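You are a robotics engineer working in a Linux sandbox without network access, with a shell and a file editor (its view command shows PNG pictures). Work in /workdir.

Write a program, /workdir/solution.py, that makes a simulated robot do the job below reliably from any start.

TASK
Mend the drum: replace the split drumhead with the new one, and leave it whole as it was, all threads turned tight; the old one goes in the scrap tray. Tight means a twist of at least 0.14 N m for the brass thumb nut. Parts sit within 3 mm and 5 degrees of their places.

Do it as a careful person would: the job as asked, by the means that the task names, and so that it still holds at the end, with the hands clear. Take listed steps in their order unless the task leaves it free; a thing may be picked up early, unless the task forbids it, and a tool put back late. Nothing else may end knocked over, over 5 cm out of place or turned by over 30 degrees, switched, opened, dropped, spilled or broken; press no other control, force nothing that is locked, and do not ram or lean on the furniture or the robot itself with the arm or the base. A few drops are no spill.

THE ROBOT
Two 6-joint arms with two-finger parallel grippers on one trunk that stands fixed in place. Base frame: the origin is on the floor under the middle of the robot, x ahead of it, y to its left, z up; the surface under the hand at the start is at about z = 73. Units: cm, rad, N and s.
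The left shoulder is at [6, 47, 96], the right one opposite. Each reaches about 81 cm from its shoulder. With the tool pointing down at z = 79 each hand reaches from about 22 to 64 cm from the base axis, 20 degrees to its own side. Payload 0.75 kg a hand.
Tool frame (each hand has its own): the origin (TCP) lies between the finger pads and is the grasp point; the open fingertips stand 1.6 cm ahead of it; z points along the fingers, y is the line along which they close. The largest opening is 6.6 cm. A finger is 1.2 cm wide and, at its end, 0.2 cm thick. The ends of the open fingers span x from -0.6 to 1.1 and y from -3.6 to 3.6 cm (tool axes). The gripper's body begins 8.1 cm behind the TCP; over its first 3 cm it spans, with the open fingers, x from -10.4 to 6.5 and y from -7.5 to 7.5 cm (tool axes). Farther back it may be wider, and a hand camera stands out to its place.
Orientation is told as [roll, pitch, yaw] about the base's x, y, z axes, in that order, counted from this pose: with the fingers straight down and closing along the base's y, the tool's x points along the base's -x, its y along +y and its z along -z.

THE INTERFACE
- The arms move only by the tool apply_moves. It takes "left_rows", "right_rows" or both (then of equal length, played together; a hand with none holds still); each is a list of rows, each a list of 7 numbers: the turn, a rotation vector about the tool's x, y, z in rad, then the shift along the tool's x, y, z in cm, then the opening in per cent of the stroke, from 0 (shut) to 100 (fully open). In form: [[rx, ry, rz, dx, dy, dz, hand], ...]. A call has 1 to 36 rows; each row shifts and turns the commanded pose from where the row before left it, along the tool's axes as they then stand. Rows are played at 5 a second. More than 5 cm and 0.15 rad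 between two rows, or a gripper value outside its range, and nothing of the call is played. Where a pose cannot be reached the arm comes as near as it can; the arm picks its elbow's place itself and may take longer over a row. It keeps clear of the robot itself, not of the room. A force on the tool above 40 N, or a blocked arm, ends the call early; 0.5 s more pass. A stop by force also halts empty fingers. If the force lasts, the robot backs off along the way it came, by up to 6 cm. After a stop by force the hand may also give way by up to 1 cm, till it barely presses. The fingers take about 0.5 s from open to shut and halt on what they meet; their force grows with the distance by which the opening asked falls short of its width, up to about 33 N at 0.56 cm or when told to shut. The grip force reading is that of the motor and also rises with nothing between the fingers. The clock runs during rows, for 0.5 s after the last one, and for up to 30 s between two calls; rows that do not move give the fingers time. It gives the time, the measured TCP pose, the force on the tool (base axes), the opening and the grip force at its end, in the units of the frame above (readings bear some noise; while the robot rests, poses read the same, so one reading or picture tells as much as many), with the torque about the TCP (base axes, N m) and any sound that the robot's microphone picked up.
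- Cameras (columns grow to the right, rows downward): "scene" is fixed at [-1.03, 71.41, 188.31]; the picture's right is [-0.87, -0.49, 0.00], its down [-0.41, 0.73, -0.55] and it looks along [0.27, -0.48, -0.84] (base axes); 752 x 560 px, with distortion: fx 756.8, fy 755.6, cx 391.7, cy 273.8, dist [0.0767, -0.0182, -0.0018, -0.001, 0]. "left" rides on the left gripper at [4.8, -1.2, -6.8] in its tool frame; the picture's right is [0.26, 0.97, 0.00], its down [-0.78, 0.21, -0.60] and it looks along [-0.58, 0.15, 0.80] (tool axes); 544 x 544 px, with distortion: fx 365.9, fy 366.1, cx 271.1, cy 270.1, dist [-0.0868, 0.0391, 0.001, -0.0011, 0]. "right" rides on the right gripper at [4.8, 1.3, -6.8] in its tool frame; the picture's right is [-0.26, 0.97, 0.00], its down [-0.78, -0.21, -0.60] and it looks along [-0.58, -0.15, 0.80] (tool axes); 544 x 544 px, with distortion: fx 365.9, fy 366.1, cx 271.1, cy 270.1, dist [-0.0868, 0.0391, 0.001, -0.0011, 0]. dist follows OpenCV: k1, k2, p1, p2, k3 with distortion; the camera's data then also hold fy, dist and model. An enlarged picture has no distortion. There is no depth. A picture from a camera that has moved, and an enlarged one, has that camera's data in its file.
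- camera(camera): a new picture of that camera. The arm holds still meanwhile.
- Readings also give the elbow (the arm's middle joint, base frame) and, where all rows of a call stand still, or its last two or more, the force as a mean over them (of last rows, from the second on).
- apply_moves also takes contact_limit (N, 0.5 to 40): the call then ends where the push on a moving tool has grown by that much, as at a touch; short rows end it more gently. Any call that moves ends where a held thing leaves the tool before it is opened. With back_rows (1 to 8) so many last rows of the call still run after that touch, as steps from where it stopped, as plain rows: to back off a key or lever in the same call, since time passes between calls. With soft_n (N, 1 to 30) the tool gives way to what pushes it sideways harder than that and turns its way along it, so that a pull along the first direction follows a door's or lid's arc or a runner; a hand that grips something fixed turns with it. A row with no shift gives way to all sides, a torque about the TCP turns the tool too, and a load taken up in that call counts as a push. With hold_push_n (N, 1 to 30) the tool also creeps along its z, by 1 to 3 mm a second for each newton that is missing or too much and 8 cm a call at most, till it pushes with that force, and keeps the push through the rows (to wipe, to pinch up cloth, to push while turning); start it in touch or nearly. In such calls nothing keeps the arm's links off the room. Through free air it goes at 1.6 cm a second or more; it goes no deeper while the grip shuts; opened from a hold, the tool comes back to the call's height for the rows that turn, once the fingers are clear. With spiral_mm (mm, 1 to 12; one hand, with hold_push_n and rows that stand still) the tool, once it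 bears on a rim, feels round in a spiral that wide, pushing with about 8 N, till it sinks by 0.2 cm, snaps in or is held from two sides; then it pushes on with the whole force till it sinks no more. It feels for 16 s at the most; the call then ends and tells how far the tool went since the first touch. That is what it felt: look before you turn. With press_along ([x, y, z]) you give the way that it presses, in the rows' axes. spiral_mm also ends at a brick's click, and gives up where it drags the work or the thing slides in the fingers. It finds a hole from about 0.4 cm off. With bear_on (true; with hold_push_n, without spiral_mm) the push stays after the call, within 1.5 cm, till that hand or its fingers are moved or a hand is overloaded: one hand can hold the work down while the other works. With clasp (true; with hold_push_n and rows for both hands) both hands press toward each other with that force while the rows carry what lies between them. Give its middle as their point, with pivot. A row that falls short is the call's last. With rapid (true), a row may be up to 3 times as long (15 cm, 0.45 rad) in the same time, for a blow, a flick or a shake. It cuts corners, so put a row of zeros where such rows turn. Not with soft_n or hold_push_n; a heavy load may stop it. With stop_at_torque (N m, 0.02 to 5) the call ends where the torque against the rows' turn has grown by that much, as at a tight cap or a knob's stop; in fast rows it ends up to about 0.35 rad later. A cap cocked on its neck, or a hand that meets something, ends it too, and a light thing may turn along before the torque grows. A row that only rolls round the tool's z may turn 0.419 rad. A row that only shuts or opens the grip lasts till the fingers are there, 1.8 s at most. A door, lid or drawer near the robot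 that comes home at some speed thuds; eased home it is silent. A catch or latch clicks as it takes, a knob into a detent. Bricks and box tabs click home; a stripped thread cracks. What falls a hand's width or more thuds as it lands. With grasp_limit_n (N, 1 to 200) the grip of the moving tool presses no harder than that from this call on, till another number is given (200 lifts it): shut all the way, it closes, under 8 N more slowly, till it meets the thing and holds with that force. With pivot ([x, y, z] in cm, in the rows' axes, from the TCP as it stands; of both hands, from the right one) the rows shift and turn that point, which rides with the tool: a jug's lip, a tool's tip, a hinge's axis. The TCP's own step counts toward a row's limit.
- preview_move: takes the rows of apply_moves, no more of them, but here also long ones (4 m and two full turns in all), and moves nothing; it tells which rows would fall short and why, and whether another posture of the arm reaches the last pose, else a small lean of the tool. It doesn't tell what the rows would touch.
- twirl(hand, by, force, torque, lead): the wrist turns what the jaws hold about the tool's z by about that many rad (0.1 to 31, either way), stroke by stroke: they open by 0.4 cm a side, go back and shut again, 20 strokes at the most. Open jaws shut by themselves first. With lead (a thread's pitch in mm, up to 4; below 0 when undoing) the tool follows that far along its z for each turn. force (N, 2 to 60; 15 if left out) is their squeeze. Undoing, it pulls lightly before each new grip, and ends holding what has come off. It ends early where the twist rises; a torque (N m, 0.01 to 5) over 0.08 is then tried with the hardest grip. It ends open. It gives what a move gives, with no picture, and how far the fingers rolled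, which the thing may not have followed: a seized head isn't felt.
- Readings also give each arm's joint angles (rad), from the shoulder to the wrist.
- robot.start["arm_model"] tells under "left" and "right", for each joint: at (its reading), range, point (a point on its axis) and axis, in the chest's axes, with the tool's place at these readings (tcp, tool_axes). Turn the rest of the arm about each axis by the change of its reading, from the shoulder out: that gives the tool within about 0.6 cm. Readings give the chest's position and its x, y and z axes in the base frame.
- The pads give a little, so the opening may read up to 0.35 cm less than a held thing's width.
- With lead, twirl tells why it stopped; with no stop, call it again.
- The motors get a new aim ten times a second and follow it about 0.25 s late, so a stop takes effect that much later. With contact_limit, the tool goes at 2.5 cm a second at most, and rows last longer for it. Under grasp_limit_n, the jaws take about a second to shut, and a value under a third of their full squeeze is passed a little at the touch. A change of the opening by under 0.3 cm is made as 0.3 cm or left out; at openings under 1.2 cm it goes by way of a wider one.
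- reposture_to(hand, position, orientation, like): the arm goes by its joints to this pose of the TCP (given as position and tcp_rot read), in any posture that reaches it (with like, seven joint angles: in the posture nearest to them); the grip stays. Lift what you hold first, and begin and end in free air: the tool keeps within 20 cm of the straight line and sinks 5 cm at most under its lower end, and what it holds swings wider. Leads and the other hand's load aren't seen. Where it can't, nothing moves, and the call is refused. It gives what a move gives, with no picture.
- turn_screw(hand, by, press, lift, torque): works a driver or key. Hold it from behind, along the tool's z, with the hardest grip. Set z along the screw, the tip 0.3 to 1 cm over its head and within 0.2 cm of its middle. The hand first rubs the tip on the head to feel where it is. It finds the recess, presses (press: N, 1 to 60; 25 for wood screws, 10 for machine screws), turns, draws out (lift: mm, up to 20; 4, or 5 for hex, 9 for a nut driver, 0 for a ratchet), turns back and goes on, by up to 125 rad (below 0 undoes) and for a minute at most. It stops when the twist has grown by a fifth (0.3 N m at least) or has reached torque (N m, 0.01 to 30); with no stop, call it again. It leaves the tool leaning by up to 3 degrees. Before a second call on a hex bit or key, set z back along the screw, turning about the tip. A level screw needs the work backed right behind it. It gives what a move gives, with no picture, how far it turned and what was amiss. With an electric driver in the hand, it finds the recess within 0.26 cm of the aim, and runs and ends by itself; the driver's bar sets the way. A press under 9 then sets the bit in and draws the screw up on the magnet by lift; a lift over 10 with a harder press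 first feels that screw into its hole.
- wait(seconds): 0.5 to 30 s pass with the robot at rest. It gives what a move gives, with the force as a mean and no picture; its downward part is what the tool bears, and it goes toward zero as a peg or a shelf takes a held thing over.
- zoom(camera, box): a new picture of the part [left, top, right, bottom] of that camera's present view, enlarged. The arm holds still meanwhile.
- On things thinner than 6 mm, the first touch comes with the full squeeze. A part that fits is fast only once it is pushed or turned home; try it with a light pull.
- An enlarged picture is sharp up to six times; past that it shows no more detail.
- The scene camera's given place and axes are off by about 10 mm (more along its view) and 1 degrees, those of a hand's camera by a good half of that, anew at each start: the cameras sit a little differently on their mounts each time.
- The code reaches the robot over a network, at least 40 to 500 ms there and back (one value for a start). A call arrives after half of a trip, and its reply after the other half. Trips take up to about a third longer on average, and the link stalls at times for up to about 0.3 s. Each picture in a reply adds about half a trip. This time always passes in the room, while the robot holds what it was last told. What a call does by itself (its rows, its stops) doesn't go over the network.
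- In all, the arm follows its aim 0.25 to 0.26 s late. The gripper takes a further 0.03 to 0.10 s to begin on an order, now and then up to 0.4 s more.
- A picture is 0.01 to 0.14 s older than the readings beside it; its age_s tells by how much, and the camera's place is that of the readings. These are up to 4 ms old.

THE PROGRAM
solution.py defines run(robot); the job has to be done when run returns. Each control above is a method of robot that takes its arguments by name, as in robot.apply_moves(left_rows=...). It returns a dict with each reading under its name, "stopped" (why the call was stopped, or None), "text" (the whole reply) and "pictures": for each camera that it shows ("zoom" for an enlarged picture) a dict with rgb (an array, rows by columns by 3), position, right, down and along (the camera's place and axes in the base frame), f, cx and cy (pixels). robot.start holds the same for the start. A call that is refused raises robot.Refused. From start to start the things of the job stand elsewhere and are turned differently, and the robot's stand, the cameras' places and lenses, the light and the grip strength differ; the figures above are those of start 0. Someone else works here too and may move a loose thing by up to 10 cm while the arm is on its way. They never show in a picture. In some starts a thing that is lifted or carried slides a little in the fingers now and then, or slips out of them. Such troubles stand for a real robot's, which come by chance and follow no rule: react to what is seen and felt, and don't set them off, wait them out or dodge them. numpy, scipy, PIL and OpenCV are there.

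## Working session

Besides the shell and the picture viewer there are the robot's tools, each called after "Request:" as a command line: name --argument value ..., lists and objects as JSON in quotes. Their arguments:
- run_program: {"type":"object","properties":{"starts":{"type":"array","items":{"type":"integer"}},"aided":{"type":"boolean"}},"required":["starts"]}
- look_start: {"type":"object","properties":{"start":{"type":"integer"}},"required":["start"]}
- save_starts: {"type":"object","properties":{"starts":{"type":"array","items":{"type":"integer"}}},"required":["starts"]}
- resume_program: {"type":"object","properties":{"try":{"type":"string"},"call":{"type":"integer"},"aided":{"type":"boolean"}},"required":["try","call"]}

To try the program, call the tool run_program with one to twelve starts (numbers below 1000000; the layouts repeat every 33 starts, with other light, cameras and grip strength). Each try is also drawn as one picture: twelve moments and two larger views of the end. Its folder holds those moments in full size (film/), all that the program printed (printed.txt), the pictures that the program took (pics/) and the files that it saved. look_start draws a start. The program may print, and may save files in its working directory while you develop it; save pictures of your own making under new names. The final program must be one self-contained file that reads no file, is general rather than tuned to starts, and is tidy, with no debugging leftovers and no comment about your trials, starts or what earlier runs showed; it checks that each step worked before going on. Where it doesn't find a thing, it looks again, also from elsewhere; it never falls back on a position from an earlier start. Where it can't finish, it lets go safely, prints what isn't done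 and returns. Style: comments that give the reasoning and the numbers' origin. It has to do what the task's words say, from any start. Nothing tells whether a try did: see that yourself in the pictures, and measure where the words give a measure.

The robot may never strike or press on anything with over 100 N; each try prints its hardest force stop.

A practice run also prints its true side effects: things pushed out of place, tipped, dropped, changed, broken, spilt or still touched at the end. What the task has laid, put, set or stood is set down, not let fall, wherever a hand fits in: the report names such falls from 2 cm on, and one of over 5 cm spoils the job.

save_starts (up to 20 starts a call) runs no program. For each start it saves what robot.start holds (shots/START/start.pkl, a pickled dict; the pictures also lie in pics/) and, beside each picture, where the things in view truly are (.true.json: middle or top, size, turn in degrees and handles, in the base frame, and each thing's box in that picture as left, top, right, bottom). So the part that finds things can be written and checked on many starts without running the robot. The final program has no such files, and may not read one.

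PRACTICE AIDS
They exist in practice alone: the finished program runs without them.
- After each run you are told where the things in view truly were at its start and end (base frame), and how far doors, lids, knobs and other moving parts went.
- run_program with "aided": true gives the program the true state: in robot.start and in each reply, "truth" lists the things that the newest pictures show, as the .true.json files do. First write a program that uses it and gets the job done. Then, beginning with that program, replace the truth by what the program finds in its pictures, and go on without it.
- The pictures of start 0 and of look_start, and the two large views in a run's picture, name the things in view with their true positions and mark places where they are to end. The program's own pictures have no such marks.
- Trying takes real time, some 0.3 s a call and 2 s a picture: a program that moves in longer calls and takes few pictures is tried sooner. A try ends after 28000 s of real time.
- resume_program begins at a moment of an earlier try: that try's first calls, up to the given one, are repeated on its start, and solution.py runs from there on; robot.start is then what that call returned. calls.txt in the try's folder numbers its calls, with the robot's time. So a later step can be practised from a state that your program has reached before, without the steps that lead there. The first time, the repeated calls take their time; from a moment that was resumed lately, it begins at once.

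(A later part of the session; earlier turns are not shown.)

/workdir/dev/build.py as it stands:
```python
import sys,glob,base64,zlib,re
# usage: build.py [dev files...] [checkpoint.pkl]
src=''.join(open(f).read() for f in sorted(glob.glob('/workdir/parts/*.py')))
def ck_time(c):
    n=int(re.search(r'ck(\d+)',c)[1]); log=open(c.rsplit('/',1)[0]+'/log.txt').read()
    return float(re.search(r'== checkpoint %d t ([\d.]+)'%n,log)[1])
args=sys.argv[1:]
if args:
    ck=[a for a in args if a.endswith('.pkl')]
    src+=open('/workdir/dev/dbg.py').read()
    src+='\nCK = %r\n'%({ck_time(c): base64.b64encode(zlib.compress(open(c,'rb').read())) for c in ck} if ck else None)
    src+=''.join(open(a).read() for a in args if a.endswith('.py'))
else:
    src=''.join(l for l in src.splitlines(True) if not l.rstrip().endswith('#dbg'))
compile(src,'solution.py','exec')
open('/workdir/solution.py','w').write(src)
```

```bash
cd /workdir && cut -c1-220 runs/062_start46/log.txt | grep -v "^go \|settled" | head -70; cat runs/062_start46/printed.txt | tail -3
```

```text
[1] locate new head 1.0 166 [ 0.267 -0.444 -0.196 -0.002  0.002 -0.   ]
[2] locate drum 0.9 166 [-0.093  0.186 -0.19  -0.001 -0.006  0.002]
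[3] locate drum 0.91 166 [-0.009  0.008 -0.213  0.002 -0.007  0.001]
make room [ 0.    0.    0.    0.    0.   -0.25]
[4] locate drum 0.92 166 [-0.002 -0.02  -0.219  0.    -0.009 -0.003]
shift [ 0.001  0.02   0.     0.     0.    -0.247] rum shell [36.7, -18.4, 76.2] y-70.0 t0
[5] close 0.98 104 [ 0.028  0.1   -0.071  0.    -0.002 -0.   ]
wall right 0.35 [-0.122 -0.078  0.01  -0.002 -0.003 -0.006]
[6] locate drum 0.92 165 [-0.187 -0.065 -0.188  0.002 -0.007  0.005]
shift [ 0.094  0.124  0.     0.     0.    -0.014] rum shell [36.6, -18.6, 76.2] y-83.0 t0
[7] locate drum 0.94 163 [ 0.002 -0.013 -0.249  0.001 -0.007 -0.001]
new head right -1 1.6899979960585318 2.5590661414006113
[8] close 0.98 193 [ 0.04   0.119 -0.093  0.002 -0.005  0.   ]
edge 2.31 [ 0.052 -0.075 -0.184 -0.003  0.009 -0.003]  drumhead [36.4, -37.7, 77.5] y-117.0 t0 ;  drumhead [48.9, 29.0, 74.1] y33.0 t0 ; rum shell [36.6, -18.6, 76.2] y-83.0 t0
raised 1.36 [-0.007 -0.018  0.103  0.001  0.006  0.001]  drumhead [36.1, -37.2, 78.5] y-117.0 t12 ;  drumhead [48.9, 29.0, 74.1] y33.0 t0 ; rum shell [36.6, -18.6, 76.2] y-83.0 t0
[9] lifted 1.26  drumhead [36.0, -36.8, 83.0] y-117.0 t16 ;  drumhead [48.9, 29.0, 74.1] y33.0 t0 ; rum shell [36.6, -18.6, 76.2] y-83.0 t0 ; oden rest [36.4, -37.1, 75.5] y-117.0 t0
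drum in 0.95 [ 0.106 -0.204 -0.106 -0.001  0.001  0.003]
[10] head seen 0.9333333333333333 135 [-0.954  0.559 -0.828  0.025  0.079  0.   ]  drumhead [35.7, -18.6, 82.9] y-67.0 t17 ; rum shell [36.6, -18.6, 76.2] y-83.0 t0
== checkpoint 546 t 973.6 head laid
[11] locate drumhead 0.97 180 [ 0.322 -0.507 -0.131 -0.002  0.002  0.   ]
centre 0.002498883738128298 [ 37.598 -18.341  78.569]  drumhead [37.0, -19.0, 78.0] y-67.0 t0 ; rum shell [37.1, -19.0, 76.2] y-84.0 t0
[12] locate drum 0.87 253 [ 0.382 -0.44  -0.165  0.002 -0.002 -0.007]
[13] locate hoop 1.0 227 [ 0.06  -0.423 -0.028 -0.005 -0.005 -0.035]
[14] close 0.95 125 [-0.075  0.047 -0.027 -0.013  0.008 -0.   ]
wall right 0.17 [ 0.035 -0.072  0.085  0.003 -0.005  0.   ]
lifted 0.17 drum hoop [52.6, -57.5, 78.9] y-126.0 t2 ; rum shell [37.1, -19.0, 76.2] y-84.0 t0
drum in 0.91 [ 0.09  -0.208 -0.105 -0.001 -0.002  0.02 ]
[15] see hoop 0.84 0.76 [-0.158 -0.462  2.313 -0.018  0.019 -0.05 ] [-0.034  0.128 -0.008 -0.     0.     0.009] drum hoop [37.1, -19.4, 81.1] y-85.0 t2 ; rum shell [37.1, -19.0, 76.2] y-84.0 t0
lowered [ 0.535  0.301  1.574  0.012 -0.017 -0.003] [4.5 4.1 7.1] drum hoop [37.4, -18.7, 80.3] y-82.0 t0 ; rum shell [37.3, -18.8, 76.2] y-84.0 t0 ;  drumhead [37.2, -18.8, 78.0] y-67.0 t0
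lowered [ 0.555  0.398  1.536  0.009 -0.019  0.008] [3.7 4.6 7.1] drum hoop [37.4, -18.6, 80.3] y-82.0 t0 ; rum shell [37.3, -18.8, 76.2] y-84.0 t0 ;  drumhead [37.2, -18.8, 78.0] y-67.0 t0
[16] see hoop 0.89 0.79 [-0.241 -0.166  2.519 -0.003  0.003 -0.004] [ 0.239  0.121 -0.009 -0.     0.     0.   ] drum hoop [37.1, -19.0, 81.4] y-82.0 t0 ; rum shell [37.3, -18.8, 76.2] y-84.0 t0
lowered [ 0.333  0.193  1.157  0.01  -0.013  0.001] [ 4.5  3.  -1.4] drum hoop [37.2, -18.9, 80.3] y-82.0 t4 ; rum shell [37.4, -18.8, 76.2] y-83.0 t0 ;  drumhead [37.2, -18.8, 78.0] y-67.0 t0
lowered [ 0.271 -0.076  0.766  0.001 -0.002  0.001] [ 6.7  6.2 -4.4] drum hoop [37.2, -19.1, 79.7] y-82.0 t5 ; rum shell [37.1, -19.0, 76.2] y-83.0 t0 ;  drumhead [37.0, -19.0, 78.0] y-66.0 t0
[17] locate drum 0.86 251 [-0.415 -0.092  0.218  0.007  0.03  -0.011]
seat 0.21 0.03 drum hoop [37.1, -19.0, 79.2] y-83.0 t2 ;  drumhead [37.0, -19.0, 78.0] y-66.0 t0 ; rum shell [37.1, -19.0, 76.2] y-83.0 t0
[18] locate drum 0.87 252 [-0.07  -0.02  -0.027 -0.001  0.001  0.001]
seat -0.09 0.003 drum hoop [36.9, -19.0, 78.9] y-82.0 t0 ;  drumhead [36.9, -19.0, 78.0] y-66.0 t0 ; rum shell [37.1, -19.0, 76.2] y-82.0 t0
END drum hoop [36.9, -19.0, 78.9] y-82.0 t0 ;  drumhead [36.9, -19.0, 78.0] y-66.0 t0 ; rum shell [37.1, -19.0, 76.2] y-82.0 t0
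```

```bash
cd /workdir && python3 dev/build.py dev/none.py && python3 dev/lint.py | head -3
```

```text
undefined set()
unused {'restore', 'run'}
unknown attrs set()
```

Request:
run_program --starts '[57,58,59,60,61,62,63,64,65,66,67,68]' --aided true

```text
start 57: the program ran to its end; ended at 2203 s after 1456 calls; force stops 0; side effects: none; picture: runs/063_start57/film.png
truly, at the start (base frame, cm): blue drum shell middle [49.4, 8.2, 76.2], turned -81.0 degrees; drum hoop middle [49.4, 8.2, 79.0], turned -81.0 degrees; new drumhead middle [40.4, -23.2, 77.5], turned -124.0 degrees; brass thumb nut middle [55.9, 0.1, 79.5], turned -81.0 degrees; brass thumb nut middle [59.6, 9.8, 79.5], turned -81.0 degrees; brass thumb nut middle [53.1, 17.9, 79.5], turned -81.0 degrees; brass thumb nut middle [42.8, 16.3, 79.5], turned -81.0 degrees; brass thumb nut middle [39.1, 6.7, 79.5], turned -81.0 degrees; brass thumb nut middle [45.6, -1.5, 79.5], turned -81.0 degrees; split drumhead middle [49.4, 8.2, 78.0], turned -81.0 degrees; drum scrap top [40.7, 33.3, 73.4], turned -89.0 degrees; scrap tray middle [40.7, 33.3, 74.4], turned -89.0 degrees
truly, at the end (base frame, cm): blue drum shell middle [49.5, 8.1, 76.2], turned -81.0 degrees; drum hoop middle [49.5, 8.1, 79.0], turned -81.0 degrees; new drumhead middle [49.5, 8.1, 78.0], turned 15.0 degrees; brass thumb nut middle [56.1, 0.0, 79.5], turned 35.0 degrees; brass thumb nut middle [59.7, 9.8, 79.5], turned 3.0 degrees; brass thumb nut middle [53.1, 17.8, 79.5], turned -136.0 degrees; brass thumb nut middle [42.9, 16.1, 79.5], turned -152.0 degrees; brass thumb nut middle [39.2, 6.4, 79.5], turned 7.0 degrees; brass thumb nut middle [45.8, -1.7, 79.5], turned -107.0 degrees;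 split drumhead middle [41.2, 32.0, 74.1], turned -126.0 degrees; drum scrap top [40.8, 33.8, 73.4], turned -89.0 degrees; scrap tray middle [40.8, 33.8, 74.4], turned -89.0 degrees; round wooden rest middle [40.4, -23.2, 75.5], turned -124.0 degrees
The drum is mended.

start 58: the program ran to its end; ended at 2324 s after 1398 calls; force stops 0; side effects: none; picture: runs/063_start58/film.png
truly, at the start (base frame, cm): blue drum shell middle [37.5, -2.5, 76.2], turned -129.0 degrees; drum hoop middle [37.5, -2.5, 79.0], turned -129.0 degrees; new drumhead middle [37.1, -33.6, 77.5], turned -121.0 degrees; brass thumb nut middle [35.9, -12.8, 79.5], turned -129.0 degrees; brass thumb nut middle [45.6, -9.0, 79.5], turned -129.0 degrees; brass thumb nut middle [47.2, 1.2, 79.5], turned -129.0 degrees; brass thumb nut middle [39.1, 7.7, 79.5], turned -129.0 degrees; brass thumb nut middle [29.4, 4.0, 79.5], turned -129.0 degrees; brass thumb nut middle [27.8, -6.3, 79.5], turned -129.0 degrees; split drumhead middle [37.5, -2.5, 78.0], turned -129.0 degrees; drum scrap top [38.6, 35.0, 73.4], turned -93.0 degrees; scrap tray middle [38.6, 35.0, 74.4], turned -93.0 degrees; drum leaflet middle [71.1, -1.7, 86.3], turned -107.0 degrees
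truly, at the end (base frame, cm): blue drum shell middle [37.3, -2.0, 76.2], turned -126.0 degrees; drum hoop middle [37.2, -2.0, 78.9], turned -126.0 degrees; new drumhead middle [37.2, -2.0, 78.0], turned -123.0 degrees; brass thumb nut middle [36.2, -12.3, 79.5], turned 177.0 degrees; brass thumb nut middle [45.7, -8.1, 79.5], turned -33.0 degrees; brass thumb nut middle [46.8, 2.3, 79.5], turned -110.0 degrees; brass thumb nut middle [38.3, 8.3, 79.5], turned 57.0 degrees; brass thumb nut middle [28.8, 4.1, 79.5], turned 8.0 degrees; brass thumb nut middle [27.8, -6.3, 79.5], turned 80.0 degrees; split drumhead middle [39.7, 33.6, 74.1], turned -40.0 degrees; drum scrap top [38.6, 35.0, 73.4], turned -93.0 degrees; round wooden rest middle [37.1, -33.5, 75.5], turned -121.0 degrees; scrap tray middle [38.6, 35.0, 74.4], turned -93.0 degrees
The drum is mended.

start 59: the program ran to its end; ended at 2858 s after 1502 calls; force stops 0; side effects: none; picture: runs/063_start59/film.png
truly, at the start (base frame, cm): blue drum shell middle [51.1, -12.4, 76.2], turned -122.0 degrees; drum hoop middle [51.1, -12.4, 79.0], turned -122.0 degrees; new drumhead middle [47.7, -47.9, 77.5], turned -112.0 degrees; brass thumb nut middle [50.8, -22.8, 79.5], turned -122.0 degrees; brass thumb nut middle [59.9, -17.9, 79.5], turned -122.0 degrees; brass thumb nut middle [60.3, -7.5, 79.5], turned -122.0 degrees; brass thumb nut middle [51.5, -2.0, 79.5], turned -122.0 degrees; brass thumb nut middle [42.3, -6.9, 79.5], turned -122.0 degrees; brass thumb nut middle [41.9, -17.3, 79.5], turned -122.0 degrees; split drumhead middle [51.1, -12.4, 78.0], turned -122.0 degrees; drum scrap top [51.7, 20.1, 73.4], turned -116.0 degrees; scrap tray middle [51.7, 20.1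, 74.4], turned -116.0 degrees
truly, at the end (base frame, cm): blue drum shell middle [51.3, -12.9, 76.2], turned -125.0 degrees; drum hoop middle [51.4, -13.0, 79.0], turned -125.0 degrees; new drumhead middle [51.3, -13.0, 78.1], turned -86.0 degrees; brass thumb nut middle [50.4, -23.3, 79.5], turned -139.0 degrees; brass thumb nut middle [59.8, -18.9, 79.5], turned 95.0 degrees; brass thumb nut middle [60.7, -8.5, 79.5], turned -31.0 degrees; brass thumb nut middle [52.2, -2.6, 79.6], turned 161.0 degrees; brass thumb nut middle [42.8, -6.9, 79.8], turned 33.0 degrees; brass thumb nut middle [41.9, -17.3, 79.7], turned 80.0 degrees; split drumhead middle [51.6, 20.2, 74.1], turned -32.0 degrees; drum scrap top [51.7, 20.1, 73.4], turned -116.0 degrees; round wooden rest middle [47.7, -47.9, 75.5], turned -112.0 degrees
The drum is mended.

start 60: the program ran to its end; ended at 2609 s after 1398 calls; force stops 0; side effects: none; picture: runs/063_start60/film.png
truly, at the start (base frame, cm): blue drum shell middle [39.2, -8.3, 76.2], turned -114.0 degrees; drum hoop middle [39.2, -8.3, 79.0], turned -114.0 degrees; new drumhead middle [43.2, -36.2, 77.5], turned -92.0 degrees; brass thumb nut middle [40.3, -18.6, 79.5], turned -114.0 degrees; brass thumb nut middle [48.7, -12.5, 79.5], turned -114.0 degrees; brass thumb nut middle [47.6, -2.2, 79.5], turned -114.0 degrees; brass thumb nut middle [38.1, 2.1, 79.5], turned -114.0 degrees; brass thumb nut middle [29.7, -4.0, 79.5], turned -114.0 degrees; brass thumb nut middle [30.8, -14.4, 79.5], turned -114.0 degrees; split drumhead middle [39.2, -8.3, 78.0], turned -114.0 degrees; drum scrap top [39.3, 23.1, 73.4], turned -78.0 degrees; scrap tray middle [39.3, 23.1, 74.4], turned -78.0 degrees
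truly, at the end (base frame, cm): blue drum shell middle [39.0, -8.0, 76.2], turned -114.0 degrees; drum hoop middle [39.0, -8.0, 79.0], turned -115.0 degrees; new drumhead middle [39.0, -8.0, 78.0], turned -101.0 degrees; brass thumb nut middle [40.1, -18.4, 79.5], turned -130.0 degrees; brass thumb nut middle [48.5, -12.3, 79.5], turned -150.0 degrees; brass thumb nut middle [47.4, -2.0, 79.5], turned -108.0 degrees; brass thumb nut middle [37.9, 2.3, 79.5], turned -90.0 degrees; brass thumb nut middle [29.5, -3.8, 79.5], turned -173.0 degrees; brass thumb nut middle [30.6, -14.1, 79.5], turned -178.0 degrees; split drumhead middle [39.4, 23.2, 74.1], turned -76.0 degrees; drum scrap top [39.3, 23.1, 73.4], turned -78.0 degrees; round wooden rest middle [43.2, -36.2, 75.5], turned -92.0 degrees; scrap tray middle [39.3, 23.1, 74.4], turned -78.0 degrees
The drum is mended.

start 61: the program ran to its end; ended at 2518 s after 1495 calls; force stops 0; side effects: none; picture: runs/063_start61/film.png
truly, at the start (base frame, cm): blue drum shell middle [47.5, -7.2, 76.2], turned -94.0 degrees; drum hoop middle [47.5, -7.2, 79.0], turned -94.0 degrees; new drumhead middle [36.4, -33.8, 77.5], turned -86.0 degrees; brass thumb nut middle [52.0, -16.5, 79.5], turned -94.0 degrees; brass thumb nut middle [57.8, -7.9, 79.5], turned -94.0 degrees; brass thumb nut middle [53.3, 1.4, 79.5], turned -94.0 degrees; brass thumb nut middle [42.9, 2.2, 79.5], turned -94.0 degrees; brass thumb nut middle [37.1, -6.5, 79.5], turned -94.0 degrees; brass thumb nut middle [41.6, -15.8, 79.5], turned -94.0 degrees; split drumhead middle [47.5, -7.2, 78.0], turned -94.0 degrees; drum scrap top [44.4, 23.4, 73.4], turned -62.0 degrees; scrap tray middle [44.4, 23.4, 74.4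], turned -62.0 degrees
truly, at the end (base frame, cm): blue drum shell middle [46.6, -6.7, 76.2], turned -90.0 degrees; drum hoop middle [46.6, -6.7, 78.9], turned -90.0 degrees; new drumhead middle [46.6, -6.7, 78.0], turned -175.0 degrees; brass thumb nut middle [51.9, -15.7, 79.5], turned -36.0 degrees; brass thumb nut middle [57.0, -6.7, 79.5], turned -55.0 degrees; brass thumb nut middle [51.8, 2.3, 79.5], turned 112.0 degrees; brass thumb nut middle [41.4, 2.3, 79.5], turned 95.0 degrees; brass thumb nut middle [36.2, -6.8, 79.5], turned 107.0 degrees; brass thumb nut middle [41.5, -15.7, 79.5], turned 167.0 degrees; split drumhead middle [44.6, 21.5, 74.1], turned 47.0 degrees; drum scrap top [44.4, 23.4, 73.4], turned -62.0 degrees; round wooden rest middle [36.4, -33.8, 75.5], turned -86.0 degrees; scrap tray middle [44.4, 23.4, 74.4], turned -62.0 degrees
The drum is mended.

start 62: the program ran to its end; ended at 2373 s after 1407 calls; force stops 0; side effects: none; picture: runs/063_start62/film.png
truly, at the start (base frame, cm): blue drum shell middle [40.1, -5.5, 76.2], turned -89.0 degrees; drum hoop middle [40.1, -5.5, 79.0], turned -89.0 degrees; new drumhead middle [42.7, -29.6, 77.5], turned -71.0 degrees; brass thumb nut middle [45.4, -14.4, 79.5], turned -89.0 degrees; brass thumb nut middle [50.5, -5.3, 79.5], turned -89.0 degrees; brass thumb nut middle [45.1, 3.6, 79.5], turned -89.0 degrees; brass thumb nut middle [34.7, 3.4, 79.5], turned -89.0 degrees; brass thumb nut middle [29.7, -5.7, 79.5], turned -89.0 degrees; brass thumb nut middle [35.0, -14.6, 79.5], turned -89.0 degrees; split drumhead middle [40.1, -5.5, 78.0], turned -89.0 degrees; drum scrap top [40.1, 30.1, 73.4], turned -112.0 degrees; scrap tray middle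 [40.1, 30.1, 74.4], turned -112.0 degrees; drum leaflet middle [71.4, 0.8, 86.3], turned -92.0 degrees
truly, at the end (base frame, cm): blue drum shell middle [39.9, -5.3, 76.2], turned -88.0 degrees; drum hoop middle [39.9, -5.3, 79.0], turned -88.0 degrees; new drumhead middle [39.9, -5.3, 78.0], turned -94.0 degrees; brass thumb nut middle [45.5, -14.0, 79.5], turned -168.0 degrees; brass thumb nut middle [50.3, -4.8, 79.5], turned -37.0 degrees; brass thumb nut middle [44.7, 4.0, 79.5], turned 48.0 degrees; brass thumb nut middle [34.3, 3.5, 79.5], turned -96.0 degrees; brass thumb nut middle [29.5, -5.7, 79.5], turned -176.0 degrees; brass thumb nut middle [35.1, -14.5, 79.5], turned 68.0 degrees; split drumhead middle [40.9, 28.6, 74.1], turned 15.0 degrees; drum scrap top [40.1, 30.1, 73.4], turned -112.0 degrees; round wooden rest middle [42.7, -29.6, 75.5], turned -71.0 degrees; scrap tray middle [40.1, 30.1, 74.4], turned -112.0 degrees
The drum is mended.

start 63: the program ran to its end; ended at 1102 s after 524 calls; force stops 0; side effects: none; picture: runs/063_start63/film.png
truly, at the start (base frame, cm): blue drum shell middle [50.6, -10.1, 76.2], turned -128.0 degrees; drum hoop middle [50.6, -10.1, 79.0], turned -128.0 degrees; new drumhead middle [44.0, -43.4, 77.5], turned -105.0 degrees; brass thumb nut middle [49.2, -20.4, 79.5], turned -128.0 degrees; brass thumb nut middle [58.8, -16.5, 79.5], turned -128.0 degrees; brass thumb nut middle [60.3, -6.2, 79.5], turned -128.0 degrees; brass thumb nut middle [52.1, 0.2, 79.5], turned -128.0 degrees; brass thumb nut middle [42.5, -3.7, 79.5], turned -128.0 degrees; brass thumb nut middle [41.0, -14.0, 79.5], turned -128.0 degrees; split drumhead middle [50.6, -10.1, 78.0], turned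 -128.0 degrees; drum scrap top [50.0, 20.5, 73.4], turned -74.0 degrees; scrap tray middle [50.0, 20.5, 74.4], turned -74.0 degrees
truly, at the end (base frame, cm): blue drum shell middle [37.9, -20.4, 76.2], turned -104.0 degrees; drum hoop middle [58.9, -59.4, 73.9], turned -157.0 degrees; new drumhead middle [44.0, -43.4, 77.5], turned -105.0 degrees; brass thumb nut middle [38.0, -70.8, 74.2], turned 133.0 degrees; brass thumb nut middle [45.1, -67.8, 74.2], turned 141.0 degrees; brass thumb nut middle [41.0, -56.7, 74.2], turned 155.0 degrees; brass thumb nut middle [44.2, -61.8, 74.2], turned 118.0 degrees; brass thumb nut middle [36.9, -60.8, 74.2], turned 113.0 degrees; brass thumb nut middle [40.0, -65.6, 74.2], turned 110.0 degrees; split drumhead middle [37.9, -20.5, 78.0], turned -104.0 degrees; drum scrap top [50.0, 20.5, 73.4], turned -74.0 degrees
Stopped: the left hand cannot reach [ 38.7 -12.4  81.6]. Not done: lay the split head in the scrap tray; seat the new head; put the hoop back; put the nuts back; tighten the nuts; put the drum back in its place; clear the hands.

start 64: the program ran to its end; ended at 2146 s after 1397 calls; force stops 0; side effects: none; picture: runs/063_start64/film.png
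truly, at the start (base frame, cm): blue drum shell middle [43.1, -3.7, 76.2], turned -60.0 degrees; drum hoop middle [43.1, -3.7, 79.0], turned -60.0 degrees; new drumhead middle [35.7, -32.7, 77.5], turned -94.0 degrees; brass thumb nut middle [52.1, -8.9, 79.5], turned -60.0 degrees; brass thumb nut middle [52.1, 1.5, 79.5], turned -60.0 degrees; brass thumb nut middle [43.1, 6.7, 79.5], turned -60.0 degrees; brass thumb nut middle [34.1, 1.6, 79.5], turned -60.0 degrees; brass thumb nut middle [34.0, -8.8, 79.5], turned -60.0 degrees; brass thumb nut middle [43.0, -14.1, 79.5], turned -60.0 degrees; split drumhead middle [43.1, -3.7, 78.0], turned -60.0 degrees; drum scrap top [44.5, 29.8, 73.4], turned -114.0 degrees; scrap tray middle [44.5, 29.8, 74.4], turned -114.0 degrees; drum leaflet middle [73.7, 11.7, 86.3], turned -90.0 degrees
truly, at the end (base frame, cm): blue drum shell middle [43.4, -3.8, 76.2], turned -59.0 degrees; drum hoop middle [43.4, -3.9, 79.0], turned -59.0 degrees; new drumhead middle [43.4, -3.9, 78.1], turned -6.0 degrees; brass thumb nut middle [52.4, -8.9, 79.5], turned 159.0 degrees; brass thumb nut middle [52.3, 1.5, 79.5], turned 95.0 degrees; brass thumb nut middle [43.3, 6.6, 79.6], turned 69.0 degrees; brass thumb nut middle [34.3, 1.3, 79.7], turned 3.0 degrees; brass thumb nut middle [34.4, -9.1, 79.6], turned 163.0 degrees; brass thumb nut middle [43.5, -14.2, 79.5], turned 19.0 degrees; split drumhead middle [46.0, 30.2, 74.1], turned -40.0 degrees; drum scrap top [44.5, 29.8, 73.4], turned -114.0 degrees; round wooden rest middle [35.7, -32.7, 75.5], turned -94.0 degrees; scrap tray middle [44.5, 29.8, 74.4], turned -114.0 degrees
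The drum is mended.

start 65: the program ran to its end; ended at 2601 s after 1594 calls; force stops 0; side effects: none; picture: runs/063_start65/film.png
truly, at the start (base frame, cm): blue drum shell middle [46.1, -2.7, 76.2], turned -125.0 degrees; drum hoop middle [46.1, -2.7, 79.0], turned -125.0 degrees; new drumhead middle [39.3, -30.9, 77.5], turned -103.0 degrees; brass thumb nut middle [45.2, -13.0, 79.5], turned -125.0 degrees; brass thumb nut middle [54.6, -8.6, 79.5], turned -125.0 degrees; brass thumb nut middle [55.5, 1.7, 79.5], turned -125.0 degrees; brass thumb nut middle [47.0, 7.7, 79.5], turned -125.0 degrees; brass thumb nut middle [37.6, 3.3, 79.5], turned -125.0 degrees; brass thumb nut middle [36.7, -7.0, 79.5], turned -125.0 degrees; split drumhead middle [46.1, -2.7, 78.0], turned -125.0 degrees; drum scrap top [44.7, 32.7, 73.4], turned -110.0 degrees; scrap tray middle [44.7, 32.7, 74.4], turned -110.0 degrees
truly, at the end (base frame, cm): blue drum shell middle [46.4, -3.6, 76.2], turned -130.0 degrees; drum hoop middle [46.5, -3.6, 78.9], turned -130.0 degrees; new drumhead middle [46.5, -3.6, 78.0], turned 47.0 degrees; brass thumb nut middle [44.6, -13.8, 79.5], turned 12.0 degrees; brass thumb nut middle [54.4, -10.2, 79.5], turned -37.0 degrees; brass thumb nut middle [56.2, 0.0, 79.5], turned -135.0 degrees; brass thumb nut middle [48.2, 6.7, 79.5], turned 110.0 degrees; brass thumb nut middle [38.4, 3.1, 79.5], turned -93.0 degrees; brass thumb nut middle [36.7, -7.2, 79.5], turned 124.0 degrees; split drumhead middle [45.8, 33.1, 74.1], turned -101.0 degrees; drum scrap top [44.7, 32.7, 73.4], turned -110.0 degrees; round wooden rest middle [39.3, -30.9, 75.5], turned -103.0 degrees; scrap tray middle [44.7, 32.7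, 74.4], turned -110.0 degrees
The drum is mended.

start 66: the program ran to its end; ended at 2363 s after 1550 calls; force stops 0; side effects: none; picture: runs/063_start66/film.png
truly, at the start (base frame, cm): blue drum shell middle [44.0, -3.1, 76.2], turned -99.0 degrees; drum hoop middle [44.0, -3.1, 79.0], turned -99.0 degrees; new drumhead middle [41.1, -32.5, 77.5], turned -70.0 degrees; brass thumb nut middle [47.8, -12.8, 79.5], turned -99.0 degrees; brass thumb nut middle [54.3, -4.7, 79.5], turned -99.0 degrees; brass thumb nut middle [50.5, 5.0, 79.5], turned -99.0 degrees; brass thumb nut middle [40.3, 6.6, 79.5], turned -99.0 degrees; brass thumb nut middle [33.8, -1.6, 79.5], turned -99.0 degrees; brass thumb nut middle [37.5, -11.3, 79.5], turned -99.0 degrees; split drumhead middle [44.0, -3.1, 78.0], turned -99.0 degrees; drum scrap top [33.4, 27.5, 73.4], turned -78.0 degrees; round wooden rest middle [41.1, -32.5, 75.5], turned -70.0 degrees; scrap tray middle [33.4, 27.5, 74.4], turned -78.0 degrees
truly, at the end (base frame, cm): blue drum shell middle [43.6, -2.5, 76.2], turned -95.0 degrees; drum hoop middle [43.6, -2.5, 78.9], turned -95.0 degrees; new drumhead middle [43.7, -2.5, 78.0], turned -117.0 degrees; brass thumb nut middle [48.0, -11.9, 79.5], turned -26.0 degrees; brass thumb nut middle [54.0, -3.5, 79.5], turned -103.0 degrees; brass thumb nut middle [49.7, 6.0, 79.5], turned -61.0 degrees; brass thumb nut middle [39.3, 7.0, 79.5], turned 76.0 degrees; brass thumb nut middle [33.3, -1.5, 79.5], turned -6.0 degrees; brass thumb nut middle [37.6, -10.9, 79.5], turned 70.0 degrees; split drumhead middle [32.6, 25.9, 74.1], turned 15.0 degrees; drum scrap top [33.4, 27.5, 73.4], turned -78.0 degrees; round wooden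 rest middle [41.1, -32.5, 75.5], turned -70.0 degrees; scrap tray middle [33.4, 27.5, 74.4], turned -78.0 degrees
The drum is mended.

start 67: the program ran to its end; ended at 2343 s after 1409 calls; force stops 0; side effects: none; picture: runs/063_start67/film.png
truly, at the start (base frame, cm): blue drum shell middle [41.1, -4.1, 76.2], turned -79.0 degrees; drum hoop middle [41.1, -4.1, 79.0], turned -79.0 degrees; new drumhead middle [49.4, -30.1, 77.5], turned -89.0 degrees; brass thumb nut middle [47.9, -11.9, 79.5], turned -79.0 degrees; brass thumb nut middle [51.3, -2.1, 79.5], turned -79.0 degrees; brass thumb nut middle [44.4, 5.8, 79.5], turned -79.0 degrees; brass thumb nut middle [34.2, 3.7, 79.5], turned -79.0 degrees; brass thumb nut middle [30.9, -6.1, 79.5], turned -79.0 degrees; brass thumb nut middle [37.7, -13.9, 79.5], turned -79.0 degrees; split drumhead middle [41.1, -4.1, 78.0], turned -79.0 degrees; drum scrap top [44.1, 23.1, 73.4], turned -81.0 degrees; scrap tray middle [44.1, 23.1, 74.4], turned -81.0 degrees
truly, at the end (base frame, cm): blue drum shell middle [40.8, -3.3, 76.2], turned -75.0 degrees; drum hoop middle [40.7, -3.3, 79.0], turned -76.0 degrees; new drumhead middle [40.7, -3.3, 78.0], turned 16.0 degrees; brass thumb nut middle [48.1, -10.7, 79.5], turned -169.0 degrees; brass thumb nut middle [50.9, -0.7, 79.5], turned 39.0 degrees; brass thumb nut middle [43.6, 6.7, 79.6], turned -44.0 degrees; brass thumb nut middle [33.5, 4.1, 79.6], turned -141.0 degrees; brass thumb nut middle [30.7, -5.9, 79.6], turned 86.0 degrees; brass thumb nut middle [38.0, -13.4, 79.5], turned -38.0 degrees; split drumhead middle [44.4, 21.4, 74.1], turned -132.0 degrees; drum scrap top [44.1, 23.1, 73.4], turned -81.0 degrees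; round wooden rest middle [49.4, -30.1, 75.5], turned -89.0 degrees; scrap tray middle [44.1, 23.1, 74.4], turned -81.0 degrees
The drum is mended.

start 68: the program ran to its end; ended at 2541 s after 1360 calls; force stops 0; side effects: none; picture: runs/063_start68/film.png
truly, at the start (base frame, cm): blue drum shell middle [46.2, -15.1, 76.2], turned -116.0 degrees; drum hoop middle [46.2, -15.1, 79.0], turned -116.0 degrees; new drumhead middle [37.1, -44.5, 77.5], turned -104.0 degrees; brass thumb nut middle [47.0, -25.4, 79.5], turned -116.0 degrees; brass thumb nut middle [55.6, -19.6, 79.5], turned -116.0 degrees; brass thumb nut middle [54.8, -9.2, 79.5], turned -116.0 degrees; brass thumb nut middle [45.4, -4.7, 79.5], turned -116.0 degrees; brass thumb nut middle [36.8, -10.5, 79.5], turned -116.0 degrees; brass thumb nut middle [37.6, -20.9, 79.5], turned -116.0 degrees; split drumhead middle [46.2, -15.1, 78.0], turned -116.0 degrees; drum scrap top [41.3, 24.8, 73.4], turned -88.0 degrees; scrap tray middle [41.3, 24.8, 74.4], turned -88.0 degrees
truly, at the end (base frame, cm): blue drum shell middle [46.0, -15.3, 76.2], turned -115.0 degrees; drum hoop middle [46.0, -15.2, 78.9], turned -115.0 degrees; new drumhead middle [46.0, -15.2, 78.0], turned -87.0 degrees; brass thumb nut middle [46.9, -25.6, 79.5], turned -132.0 degrees; brass thumb nut middle [55.4, -19.7, 79.5], turned -79.0 degrees; brass thumb nut middle [54.5, -9.3, 79.5], turned -131.0 degrees; brass thumb nut middle [37.5, -21.2, 79.5], turned 179.0 degrees; split drumhead middle [41.1, 25.0, 74.1], turned -94.0 degrees; drum scrap top [41.3, 24.8, 73.4], turned -88.0 degrees; round wooden rest middle [37.0, -44.9, 75.5], turned -103.0 degrees; scrap tray middle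 [41.3, 24.8, 74.4], turned -88.0 degrees
The drum is mended.
```

```bash
cd /workdir && for s in 59 64; do echo "=== $s"; awk '/######## put the hoop back/{p=1} p' runs/063_start$s/log.txt | grep -v "^go \|settled\|close \|locate\|   nut\|stud \|ear \|held\|jerk\|on?" | sed 's/drum hoop/H/; s/rum shell/S/; s/drumhead/D/' | cut -c1-190 | grep -v "^run" | head -70; done
```

```text
=== 59
######## put the hoop back 1217.0
wall right 0.18 [ 0.024  0.098 -0.031  0.007  0.001  0.006]
lifted 0.18 H [62.7, -62.8, 78.4] y-169.0 t2 ; S [40.9, -25.8, 76.2] y-122.0 t0
drum in 0.88 [-0.023  0.025 -0.122  0.002 -0.002 -0.01 ]
[120] see hoop 0.91 0.75 [ 0.045 -0.054  2.253 -0.027  0.003  0.034] [-0.022  0.057 -0.005 -0.     0.    -0.008] H [41.1, -25.8, 81.1] y-120.0 t1 ; S [40.9, -25.8, 76.2] y-122.0 t0
lowered [0.029 0.197 0.894 0.005 0.    0.003] [ 8.6  4.  -6.4] H [41.0, -25.7, 79.7] y-122.0 t0 ; S [41.0, -25.7, 76.2] y-122.0 t0 ;  D [41.0, -25.9, 78.0] y-83.0 t0
seat 0.28 0.029 H [40.9, -25.7, 79.2] y-122.0 t2 ;  D [41.0, -25.8, 78.0] y-83.0 t0 ; S [41.0, -25.7, 76.2] y-122.0 t0
seat 0.04 0.003 H [41.0, -25.9, 78.9] y-122.0 t0 ;  D [41.0, -25.9, 78.0] y-83.0 t0 ; S [41.0, -25.7, 76.2] y-122.0 t0
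== checkpoint 607 t 1281.6 STEP put the hoop back
######## put the nuts back 1281.6
#### nut on 1 right 1283.6
fetched 2.04 [47.7, -63.9, 77.5] y143.0 t1
   call 629 apply_moves | None | the right tool went since the first touch: [-0.08, -0.23, -0.47]
sunk right [0. 0.] [-0.026  0.001] h [1.023 0.565] [ 0.08  -0.012  2.448]
== checkpoint 698 t 1455.8 nut 1 on
#### nut on 0 right 1458.5
fetched 2.04 [48.1, -75.4, 77.2] y131.0 t0
   call 720 apply_moves | None | the right tool went since the first touch: [-0.68, -1.23, -0.49]
sunk right [0. 0.] [-0.053 -0.102] h [0.987 0.48 ] [ 0.048 -0.013  2.412]
== checkpoint 793 t 1642.1 nut 0 on
bring (np.float64(379.3029974189696), np.float64(45.5), np.float64(-20.5), np.float64(-0.5770325999912466)) [ 40.35  -27.437  73.   ] -0.6270325999912357
shift [0.098 8.631 0.    0.    0.    0.05 ] S [40.3, -27.1, 76.2] y-126.0 t0
wall right 0.18 [0.147 0.076 0.092 0.002 0.004 0.004]
shift [-0.002  0.135  0.     0.     0.    -0.038] S [45.3, -20.2, 76.2] y-121.0 t0
#### nut on 2 right 1671.6
fetched 2.04 [49.0, -69.6, 77.1] y137.0 t0
   call 834 apply_moves | None | the right tool went since the first touch: [0.33, -0.28, -0.02]
sunk right [0. 0.] [-0.022  0.109] h [0.894 0.794] [ 0.148 -0.023  2.607]
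   call 879 apply_moves | stopped in row 13 (right hand): the torque grew by the amount asked; the commanded pose is now the measured one | stopped in row 13 (right hand): the torque grew by
   call 888 apply_moves | stopped in row 2 (right hand): the torque grew by the amount asked; the commanded pose is now the measured one | stopped in row 2 (right hand): the torque grew by t
   call 896 apply_moves | stopped in row 5 (right hand): the torque grew by the amount asked; the commanded pose is now the measured one | stopped in row 5 (right hand): the torque grew by t
   call 904 apply_moves | stopped in row 3 (right hand): the torque grew by the amount asked; the commanded pose is now the measured one | stopped in row 3 (right hand): the torque grew by t
   call 912 apply_moves | stopped in row 3 (right hand): the torque grew by the amount asked; the commanded pose is now the measured one | stopped in row 3 (right hand): the torque grew by t
== checkpoint 914 t 1864.8 nut 2 on
#### nut on 3 right 1869.2
fetched 2.08 [42.4, -76.7, 76.9] y108.0 t0
   call 936 apply_moves | None | the right tool went since the first touch: [-0.19, 0.6, -0.44]
sunk right [0. 0.] [-0.026 -0.069] h [0.934 0.465] [-0.015 -0.003  2.402]
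!! give up 3 3.08
== checkpoint 953 t 1951.6 nut 3 on
#### nut on 3 right 1953.8
   call 986 apply_moves | stopped in row 13 (right hand): the torque grew by the amount asked; the commanded pose is now the measured one | stopped in row 13 (right hand): the torque grew by
   call 995 apply_moves | stopped in row 3 (right hand): the torque grew by the amount asked; the commanded pose is now the measured one | stopped in row 3 (right hand): the torque grew by t
   call 1003 apply_moves | stopped in row 3 (right hand): the torque grew by the amount asked; the commanded pose is now the measured one | stopped in row 3 (right hand): the torque grew by 
   call 1013 apply_moves | stopped in row 5 (right hand): the torque grew by the amount asked; the commanded pose is now the measured one | stopped in row 5 (right hand): the torque grew by 
   call 1023 apply_moves | stopped in row 5 (right hand): the torque grew by the amount asked; the commanded pose is now the measured one | stopped in row 5 (right hand): the torque grew by 
   call 1031 apply_moves | stopped in row 3 (right hand): the torque grew by the amount asked; the commanded pose is now the measured one | stopped in row 3 (right hand): the torque grew by 
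   call 1039 apply_moves | stopped in row 3 (right hand): the torque grew by the amount asked; the commanded pose is now the measured one | stopped in row 3 (right hand): the torque grew by 
   call 1047 apply_moves | stopped in row 4 (right hand): the torque grew by the amount asked; the commanded pose is now the measured one | stopped in row 4 (right hand): the torque grew by 
== checkpoint 1049 t 2113.7 nut 3 on
#### nut on 5 right 2118.2
fetched 2.04 [42.2, -66.6, 77.0] y137.0 t0
sunk right [0. 0.] [0.028 0.275] h [0.681 0.681] [ 0.048 -0.009  2.329]
== checkpoint 1128 t 2263.2 nut 5 on
#### nut on 4 right 2265.3
fetched 2.02 [44.5, -71.8, 77.2] y129.0 t1
sunk right [0. 0.] [-0.033  0.234] h [0.705 0.705] [-0.01  -0.026  2.469]
!! give up 4 0.0
== checkpoint 1207 t 2407.1 nut 4 on
#### nut on 4 right 2409.5
!! give up 4 0.0
== checkpoint 1230 t 2441.3 nut 4 on
#### nut on 4 right 2443.7
   call 1246 apply_moves | stopped in row 5 (right hand): the torque grew by the amount asked; the commanded pose is now the measured one | stopped in row 5 (right hand): the torque grew by 
== checkpoint 1248 t 2469.5 nut 4 on
== checkpoint 1250 t 2473.6 STEP put the nuts back
######## tighten the nuts 2473.6
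#### tighten 0 right 2476.3
   call 1261 apply_moves | stopped in row 2 (right hand): the torque grew by the amount asked; the commanded pose is now the measured one | stopped in row 2 (right hand): the torque grew by 
seat True 0.073 0.05 2.08 rel -137.0 shell -146.0
=== 64
######## put the hoop back 908.1
wall right 0.18 [-0.01  -0.027  0.05  -0.     0.006  0.001]
lifted 0.18 H [54.8, -58.5, 78.9] y152.0 t2 ; S [41.5, -5.8, 76.2] y-142.0 t0
drum in 0.89 [ 0.205  0.046 -0.06   0.002 -0.004  0.006]
[115] see hoop 0.95 0.77 [ 0.701 -0.064  2.333 -0.023 -0.005 -0.053] [-0.123 -0.055 -0.001 -0.    -0.001  0.004] H [42.0, -6.2, 81.2] y-145.0 t1 ; S [41.5, -5.8, 76.2] y-142.0 t0
lowered [-0.09   0.061  0.552  0.001  0.004 -0.006] [ 8.9 10.2 -6.2] H [41.5, -5.6, 79.5] y-143.0 t0 ; S [41.5, -5.7, 76.2] y-143.0 t0 ;  D [41.5, -5.6, 78.0] y-89.0 t0
seat 0.3 0.044 H [41.5, -5.7, 79.3] y-143.0 t2 ;  D [41.5, -5.6, 78.0] y-89.0 t0 ; S [41.5, -5.7, 76.2] y-143.0 t0
seat -0.06 0.008 H [41.8, -5.3, 78.9] y-143.0 t0 ;  D [41.8, -5.3, 78.0] y-89.0 t0 ; S [41.7, -5.4, 76.2] y-143.0 t0
== checkpoint 568 t 960.5 STEP put the hoop back
######## put the nuts back 960.5
#### nut on 0 right 961.4
fetched 2.04 [32.3, -50.7, 77.2] y130.0 t0
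   call 589 apply_moves | None | the right tool went since the first touch: [-0.51, -0.78, -0.51]
sunk right [0. 0.] [-0.118  0.006] h [0.976 0.491] [ 0.173 -0.026  2.509]
== checkpoint 648 t 1082.6 nut 0 on
#### nut on 4 right 1088.0
fetched 2.04 [33.3, -60.9, 77.2] y-159.0 t1
   call 665 apply_moves | None | the right tool went since the first touch: [0.13, -0.1, -0.39]
sunk right [0. 0.] [-0.024  0.082] h [0.924 0.558] [ 0.137 -0.023  2.425]
== checkpoint 718 t 1205.8 nut 4 on
#### nut on 5 right 1207.4
fetched 2.05 [40.2, -57.6, 77.2] y115.0 t0
   call 742 apply_moves | None | the right tool went since the first touch: [-0.37, 0.23, -0.5]
sunk right [0. 0.] [ 0.004 -0.037] h [1.027 0.519] [ 0.205 -0.026  2.564]
== checkpoint 814 t 1356.6 nut 5 on
bring (np.float64(283.34297370685675), np.float64(42.5), np.float64(-4.0), np.float64(0.533527342878632)) [41.48  -5.612 73.   ] -1.1164726571213515
shift [-0.997  1.642  0.     0.     0.     1.65 ] S [40.8, -5.6, 76.2] y-153.0 t0
wall right 0.18 [ 0.137 -0.037 -0.068 -0.002 -0.002  0.021]
shift [-0.086 -0.429  0.     0.     0.    -0.03 ] S [41.8, -3.4, 76.2] y-57.0 t0
#### nut on 1 left 1378.8
fetched 2.04 [38.0, 58.0, 77.2] y-23.0 t0
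   call 857 apply_moves | None | the left tool went since the first touch: [-0.37, -0.12, -0.49]
sunk left [0. 0.] [0.071 0.265] h [0.996 0.459] [0.033 0.002 2.409]
   call 903 apply_moves | stopped in row 8 (left hand): the torque grew by the amount asked; the commanded pose is now the measured one | stopped in row 8 (left hand): the torque grew by the
   call 912 apply_moves | stopped in row 3 (left hand): the torque grew by the amount asked; the commanded pose is now the measured one | stopped in row 3 (left hand): the torque grew by the
!! give up 1 3.11
== checkpoint 923 t 1514.1 nut 1 on
#### nut on 1 left 1520.2
   call 942 apply_moves | stopped in row 3 (left hand): the torque grew by the amount asked; the commanded pose is now the measured one | stopped in row 3 (left hand): the torque grew by the
!! give up 1 0.0
== checkpoint 958 t 1566.7 nut 1 on
#### nut on 2 left 1572.9
fetched 2.04 [33.1, 56.0, 77.3] y-24.0 t0
   call 980 apply_moves | None | the left tool went since the first touch: [0.01, 0.09, -0.5]
sunk left [0. 0.] [ 0.038 -0.156] h [1.248 0.473] [ 0.104 -0.001  2.409]
   call 1013 apply_moves | stopped in row 15 (left hand): the torque grew by the amount asked; the commanded pose is now the measured one | stopped in row 15 (left hand): the torque grew by 
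   call 1022 apply_moves | stopped in row 4 (left hand): the torque grew by the amount asked; the commanded pose is now the measured one | stopped in row 4 (left hand): the torque grew by th
   call 1031 apply_moves | stopped in row 3 (left hand): the torque grew by the amount asked; the commanded pose is now the measured one | stopped in row 3 (left hand): the torque grew by th
   call 1040 apply_moves | stopped in row 2 (left hand): the torque grew by the amount asked; the commanded pose is now the measured one | stopped in row 2 (left hand): the torque grew by th
   call 1048 apply_moves | stopped in row 3 (left hand): the torque grew by the amount asked; the commanded pose is now the measured one | stopped in row 3 (left hand): the torque grew by th
   call 1056 apply_moves | stopped in row 2 (left hand): the torque grew by the amount asked; the commanded pose is now the measured one | stopped in row 2 (left hand): the torque grew by th
== checkpoint 1058 t 1712.7 nut 2 on
#### nut on 3 right 1720.7
fetched 2.04 [35.2, -55.6, 77.2] y-178.0 t1
   call 1077 apply_moves | None | the right tool went since the first touch: [0.88, -0.47, -0.07]
sunk right [0. 0.] [0.004 0.06 ] h [0.923 0.54 ] [ 0.089 -0.023  2.35 ]
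   call 1130 apply_moves | stopped in row 8 (right hand): the torque grew by the amount asked; the commanded pose is now the measured one | stopped in row 8 (right hand): the torque grew by 
== checkpoint 1132 t 1840.7 nut 3 on
== checkpoint 1134 t 1842.1 STEP put the nuts back
######## tighten the nuts 1842.1
#### tighten 2 right 1844.0
   call 1144 apply_moves | stopped in row 10 (right hand): the torque grew by the amount asked; the commanded pose is now the measured one | stopped in row 10 (right hand): the torque grew b
seat True 0.17 2.52 2.08 rel 102.0 shell -63.0
along True -0.12
#### tighten 1 left 1876.4
   call 1176 apply_moves | stopped in row 13 (left hand): the torque grew by the amount asked; the commanded pose is now the measured one | stopped in row 13 (left hand): the torque grew by 
seat True 0.158 3.01 2.06 rel -128.0 shell -63.0
along False -0.04
#### tighten 1 left 1921.0
   call 1218 apply_moves | stopped in row 3 (left hand): the torque grew by the amount asked; the commanded pose is now the measured one | stopped in row 3 (left hand): the torque grew by th
```

```bash
cd /workdir && tail -22 runs/063_start63/log.txt | cut -c1-250
```

```text
   settled 1 [-0.103  0.097  0.844  0.192 -0.085 -0.007]
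wall right 0.18 [ 0.103 -0.056 -0.131 -0.002  0.005  0.016]
lifted 0.18 drum hoop [37.8, -20.2, 84.1] y-103.0 t2 ; rum shell [37.9, -20.4, 76.2] y-104.0 t0
go right [ 51.124 -62.207  80.742] rise 3 3 2.2
laid 0.17 [ 59.15  -60.043  68.131] drum hoop [58.9, -59.4, 73.9] y-157.0 t0 ; rum shell [37.9, -20.4, 76.2] y-104.0 t0
== checkpoint 508 t 1059.2 STEP lift the hoop off
######## lay the split head in the scrap tray 1059.2
go right [ 24. -42. 108.] rise 0 1 2.3
go left [42.956 22.255 92.408] rise 0 1 14.7
[104] locate tray 1.0 103 [-0.031  0.052 -0.017 -0.001  0.002 -0.001]
go left [ 24.  42. 108.] rise 0 1 14.1
go right [ 31.755 -23.514  94.864] rise 0 1 10.9
[105] locate drum 0.93 253 [-0.225  0.069 -0.11   0.001  0.001  0.025]
old head left 1 -1.6219961837992158 -1.453540328582901
go right [ 24. -42. 108.] rise 0 1 9.7
go left [38.708 -8.579 84.716] rise 0 1 1.3
[106] close 0.96 297 [ 0.063 -0.163 -0.086 -0.001 -0.006  0.006]
   settled 0 [ 0.593 -0.084 -0.116 -0.332  0.049  0.079]
   settled 0 [ 0.321 -0.224  0.054 -0.06   0.027 -0.191]
edge 2.09 [ 0.039  0.078  0.068 -0.001  0.002  0.009]  drumhead [44.0, -43.4, 77.5] y-105.0 t0 ;  drumhead [37.9, -20.4, 78.0] y-104.0 t0 ; rum shell [37.9, -20.4, 76.2] y-104.0 t0
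go left [ 24.  42. 108.] rise 0 1 -0.1
go right [ 24. -42. 108.] rise 0 1 22.7
```

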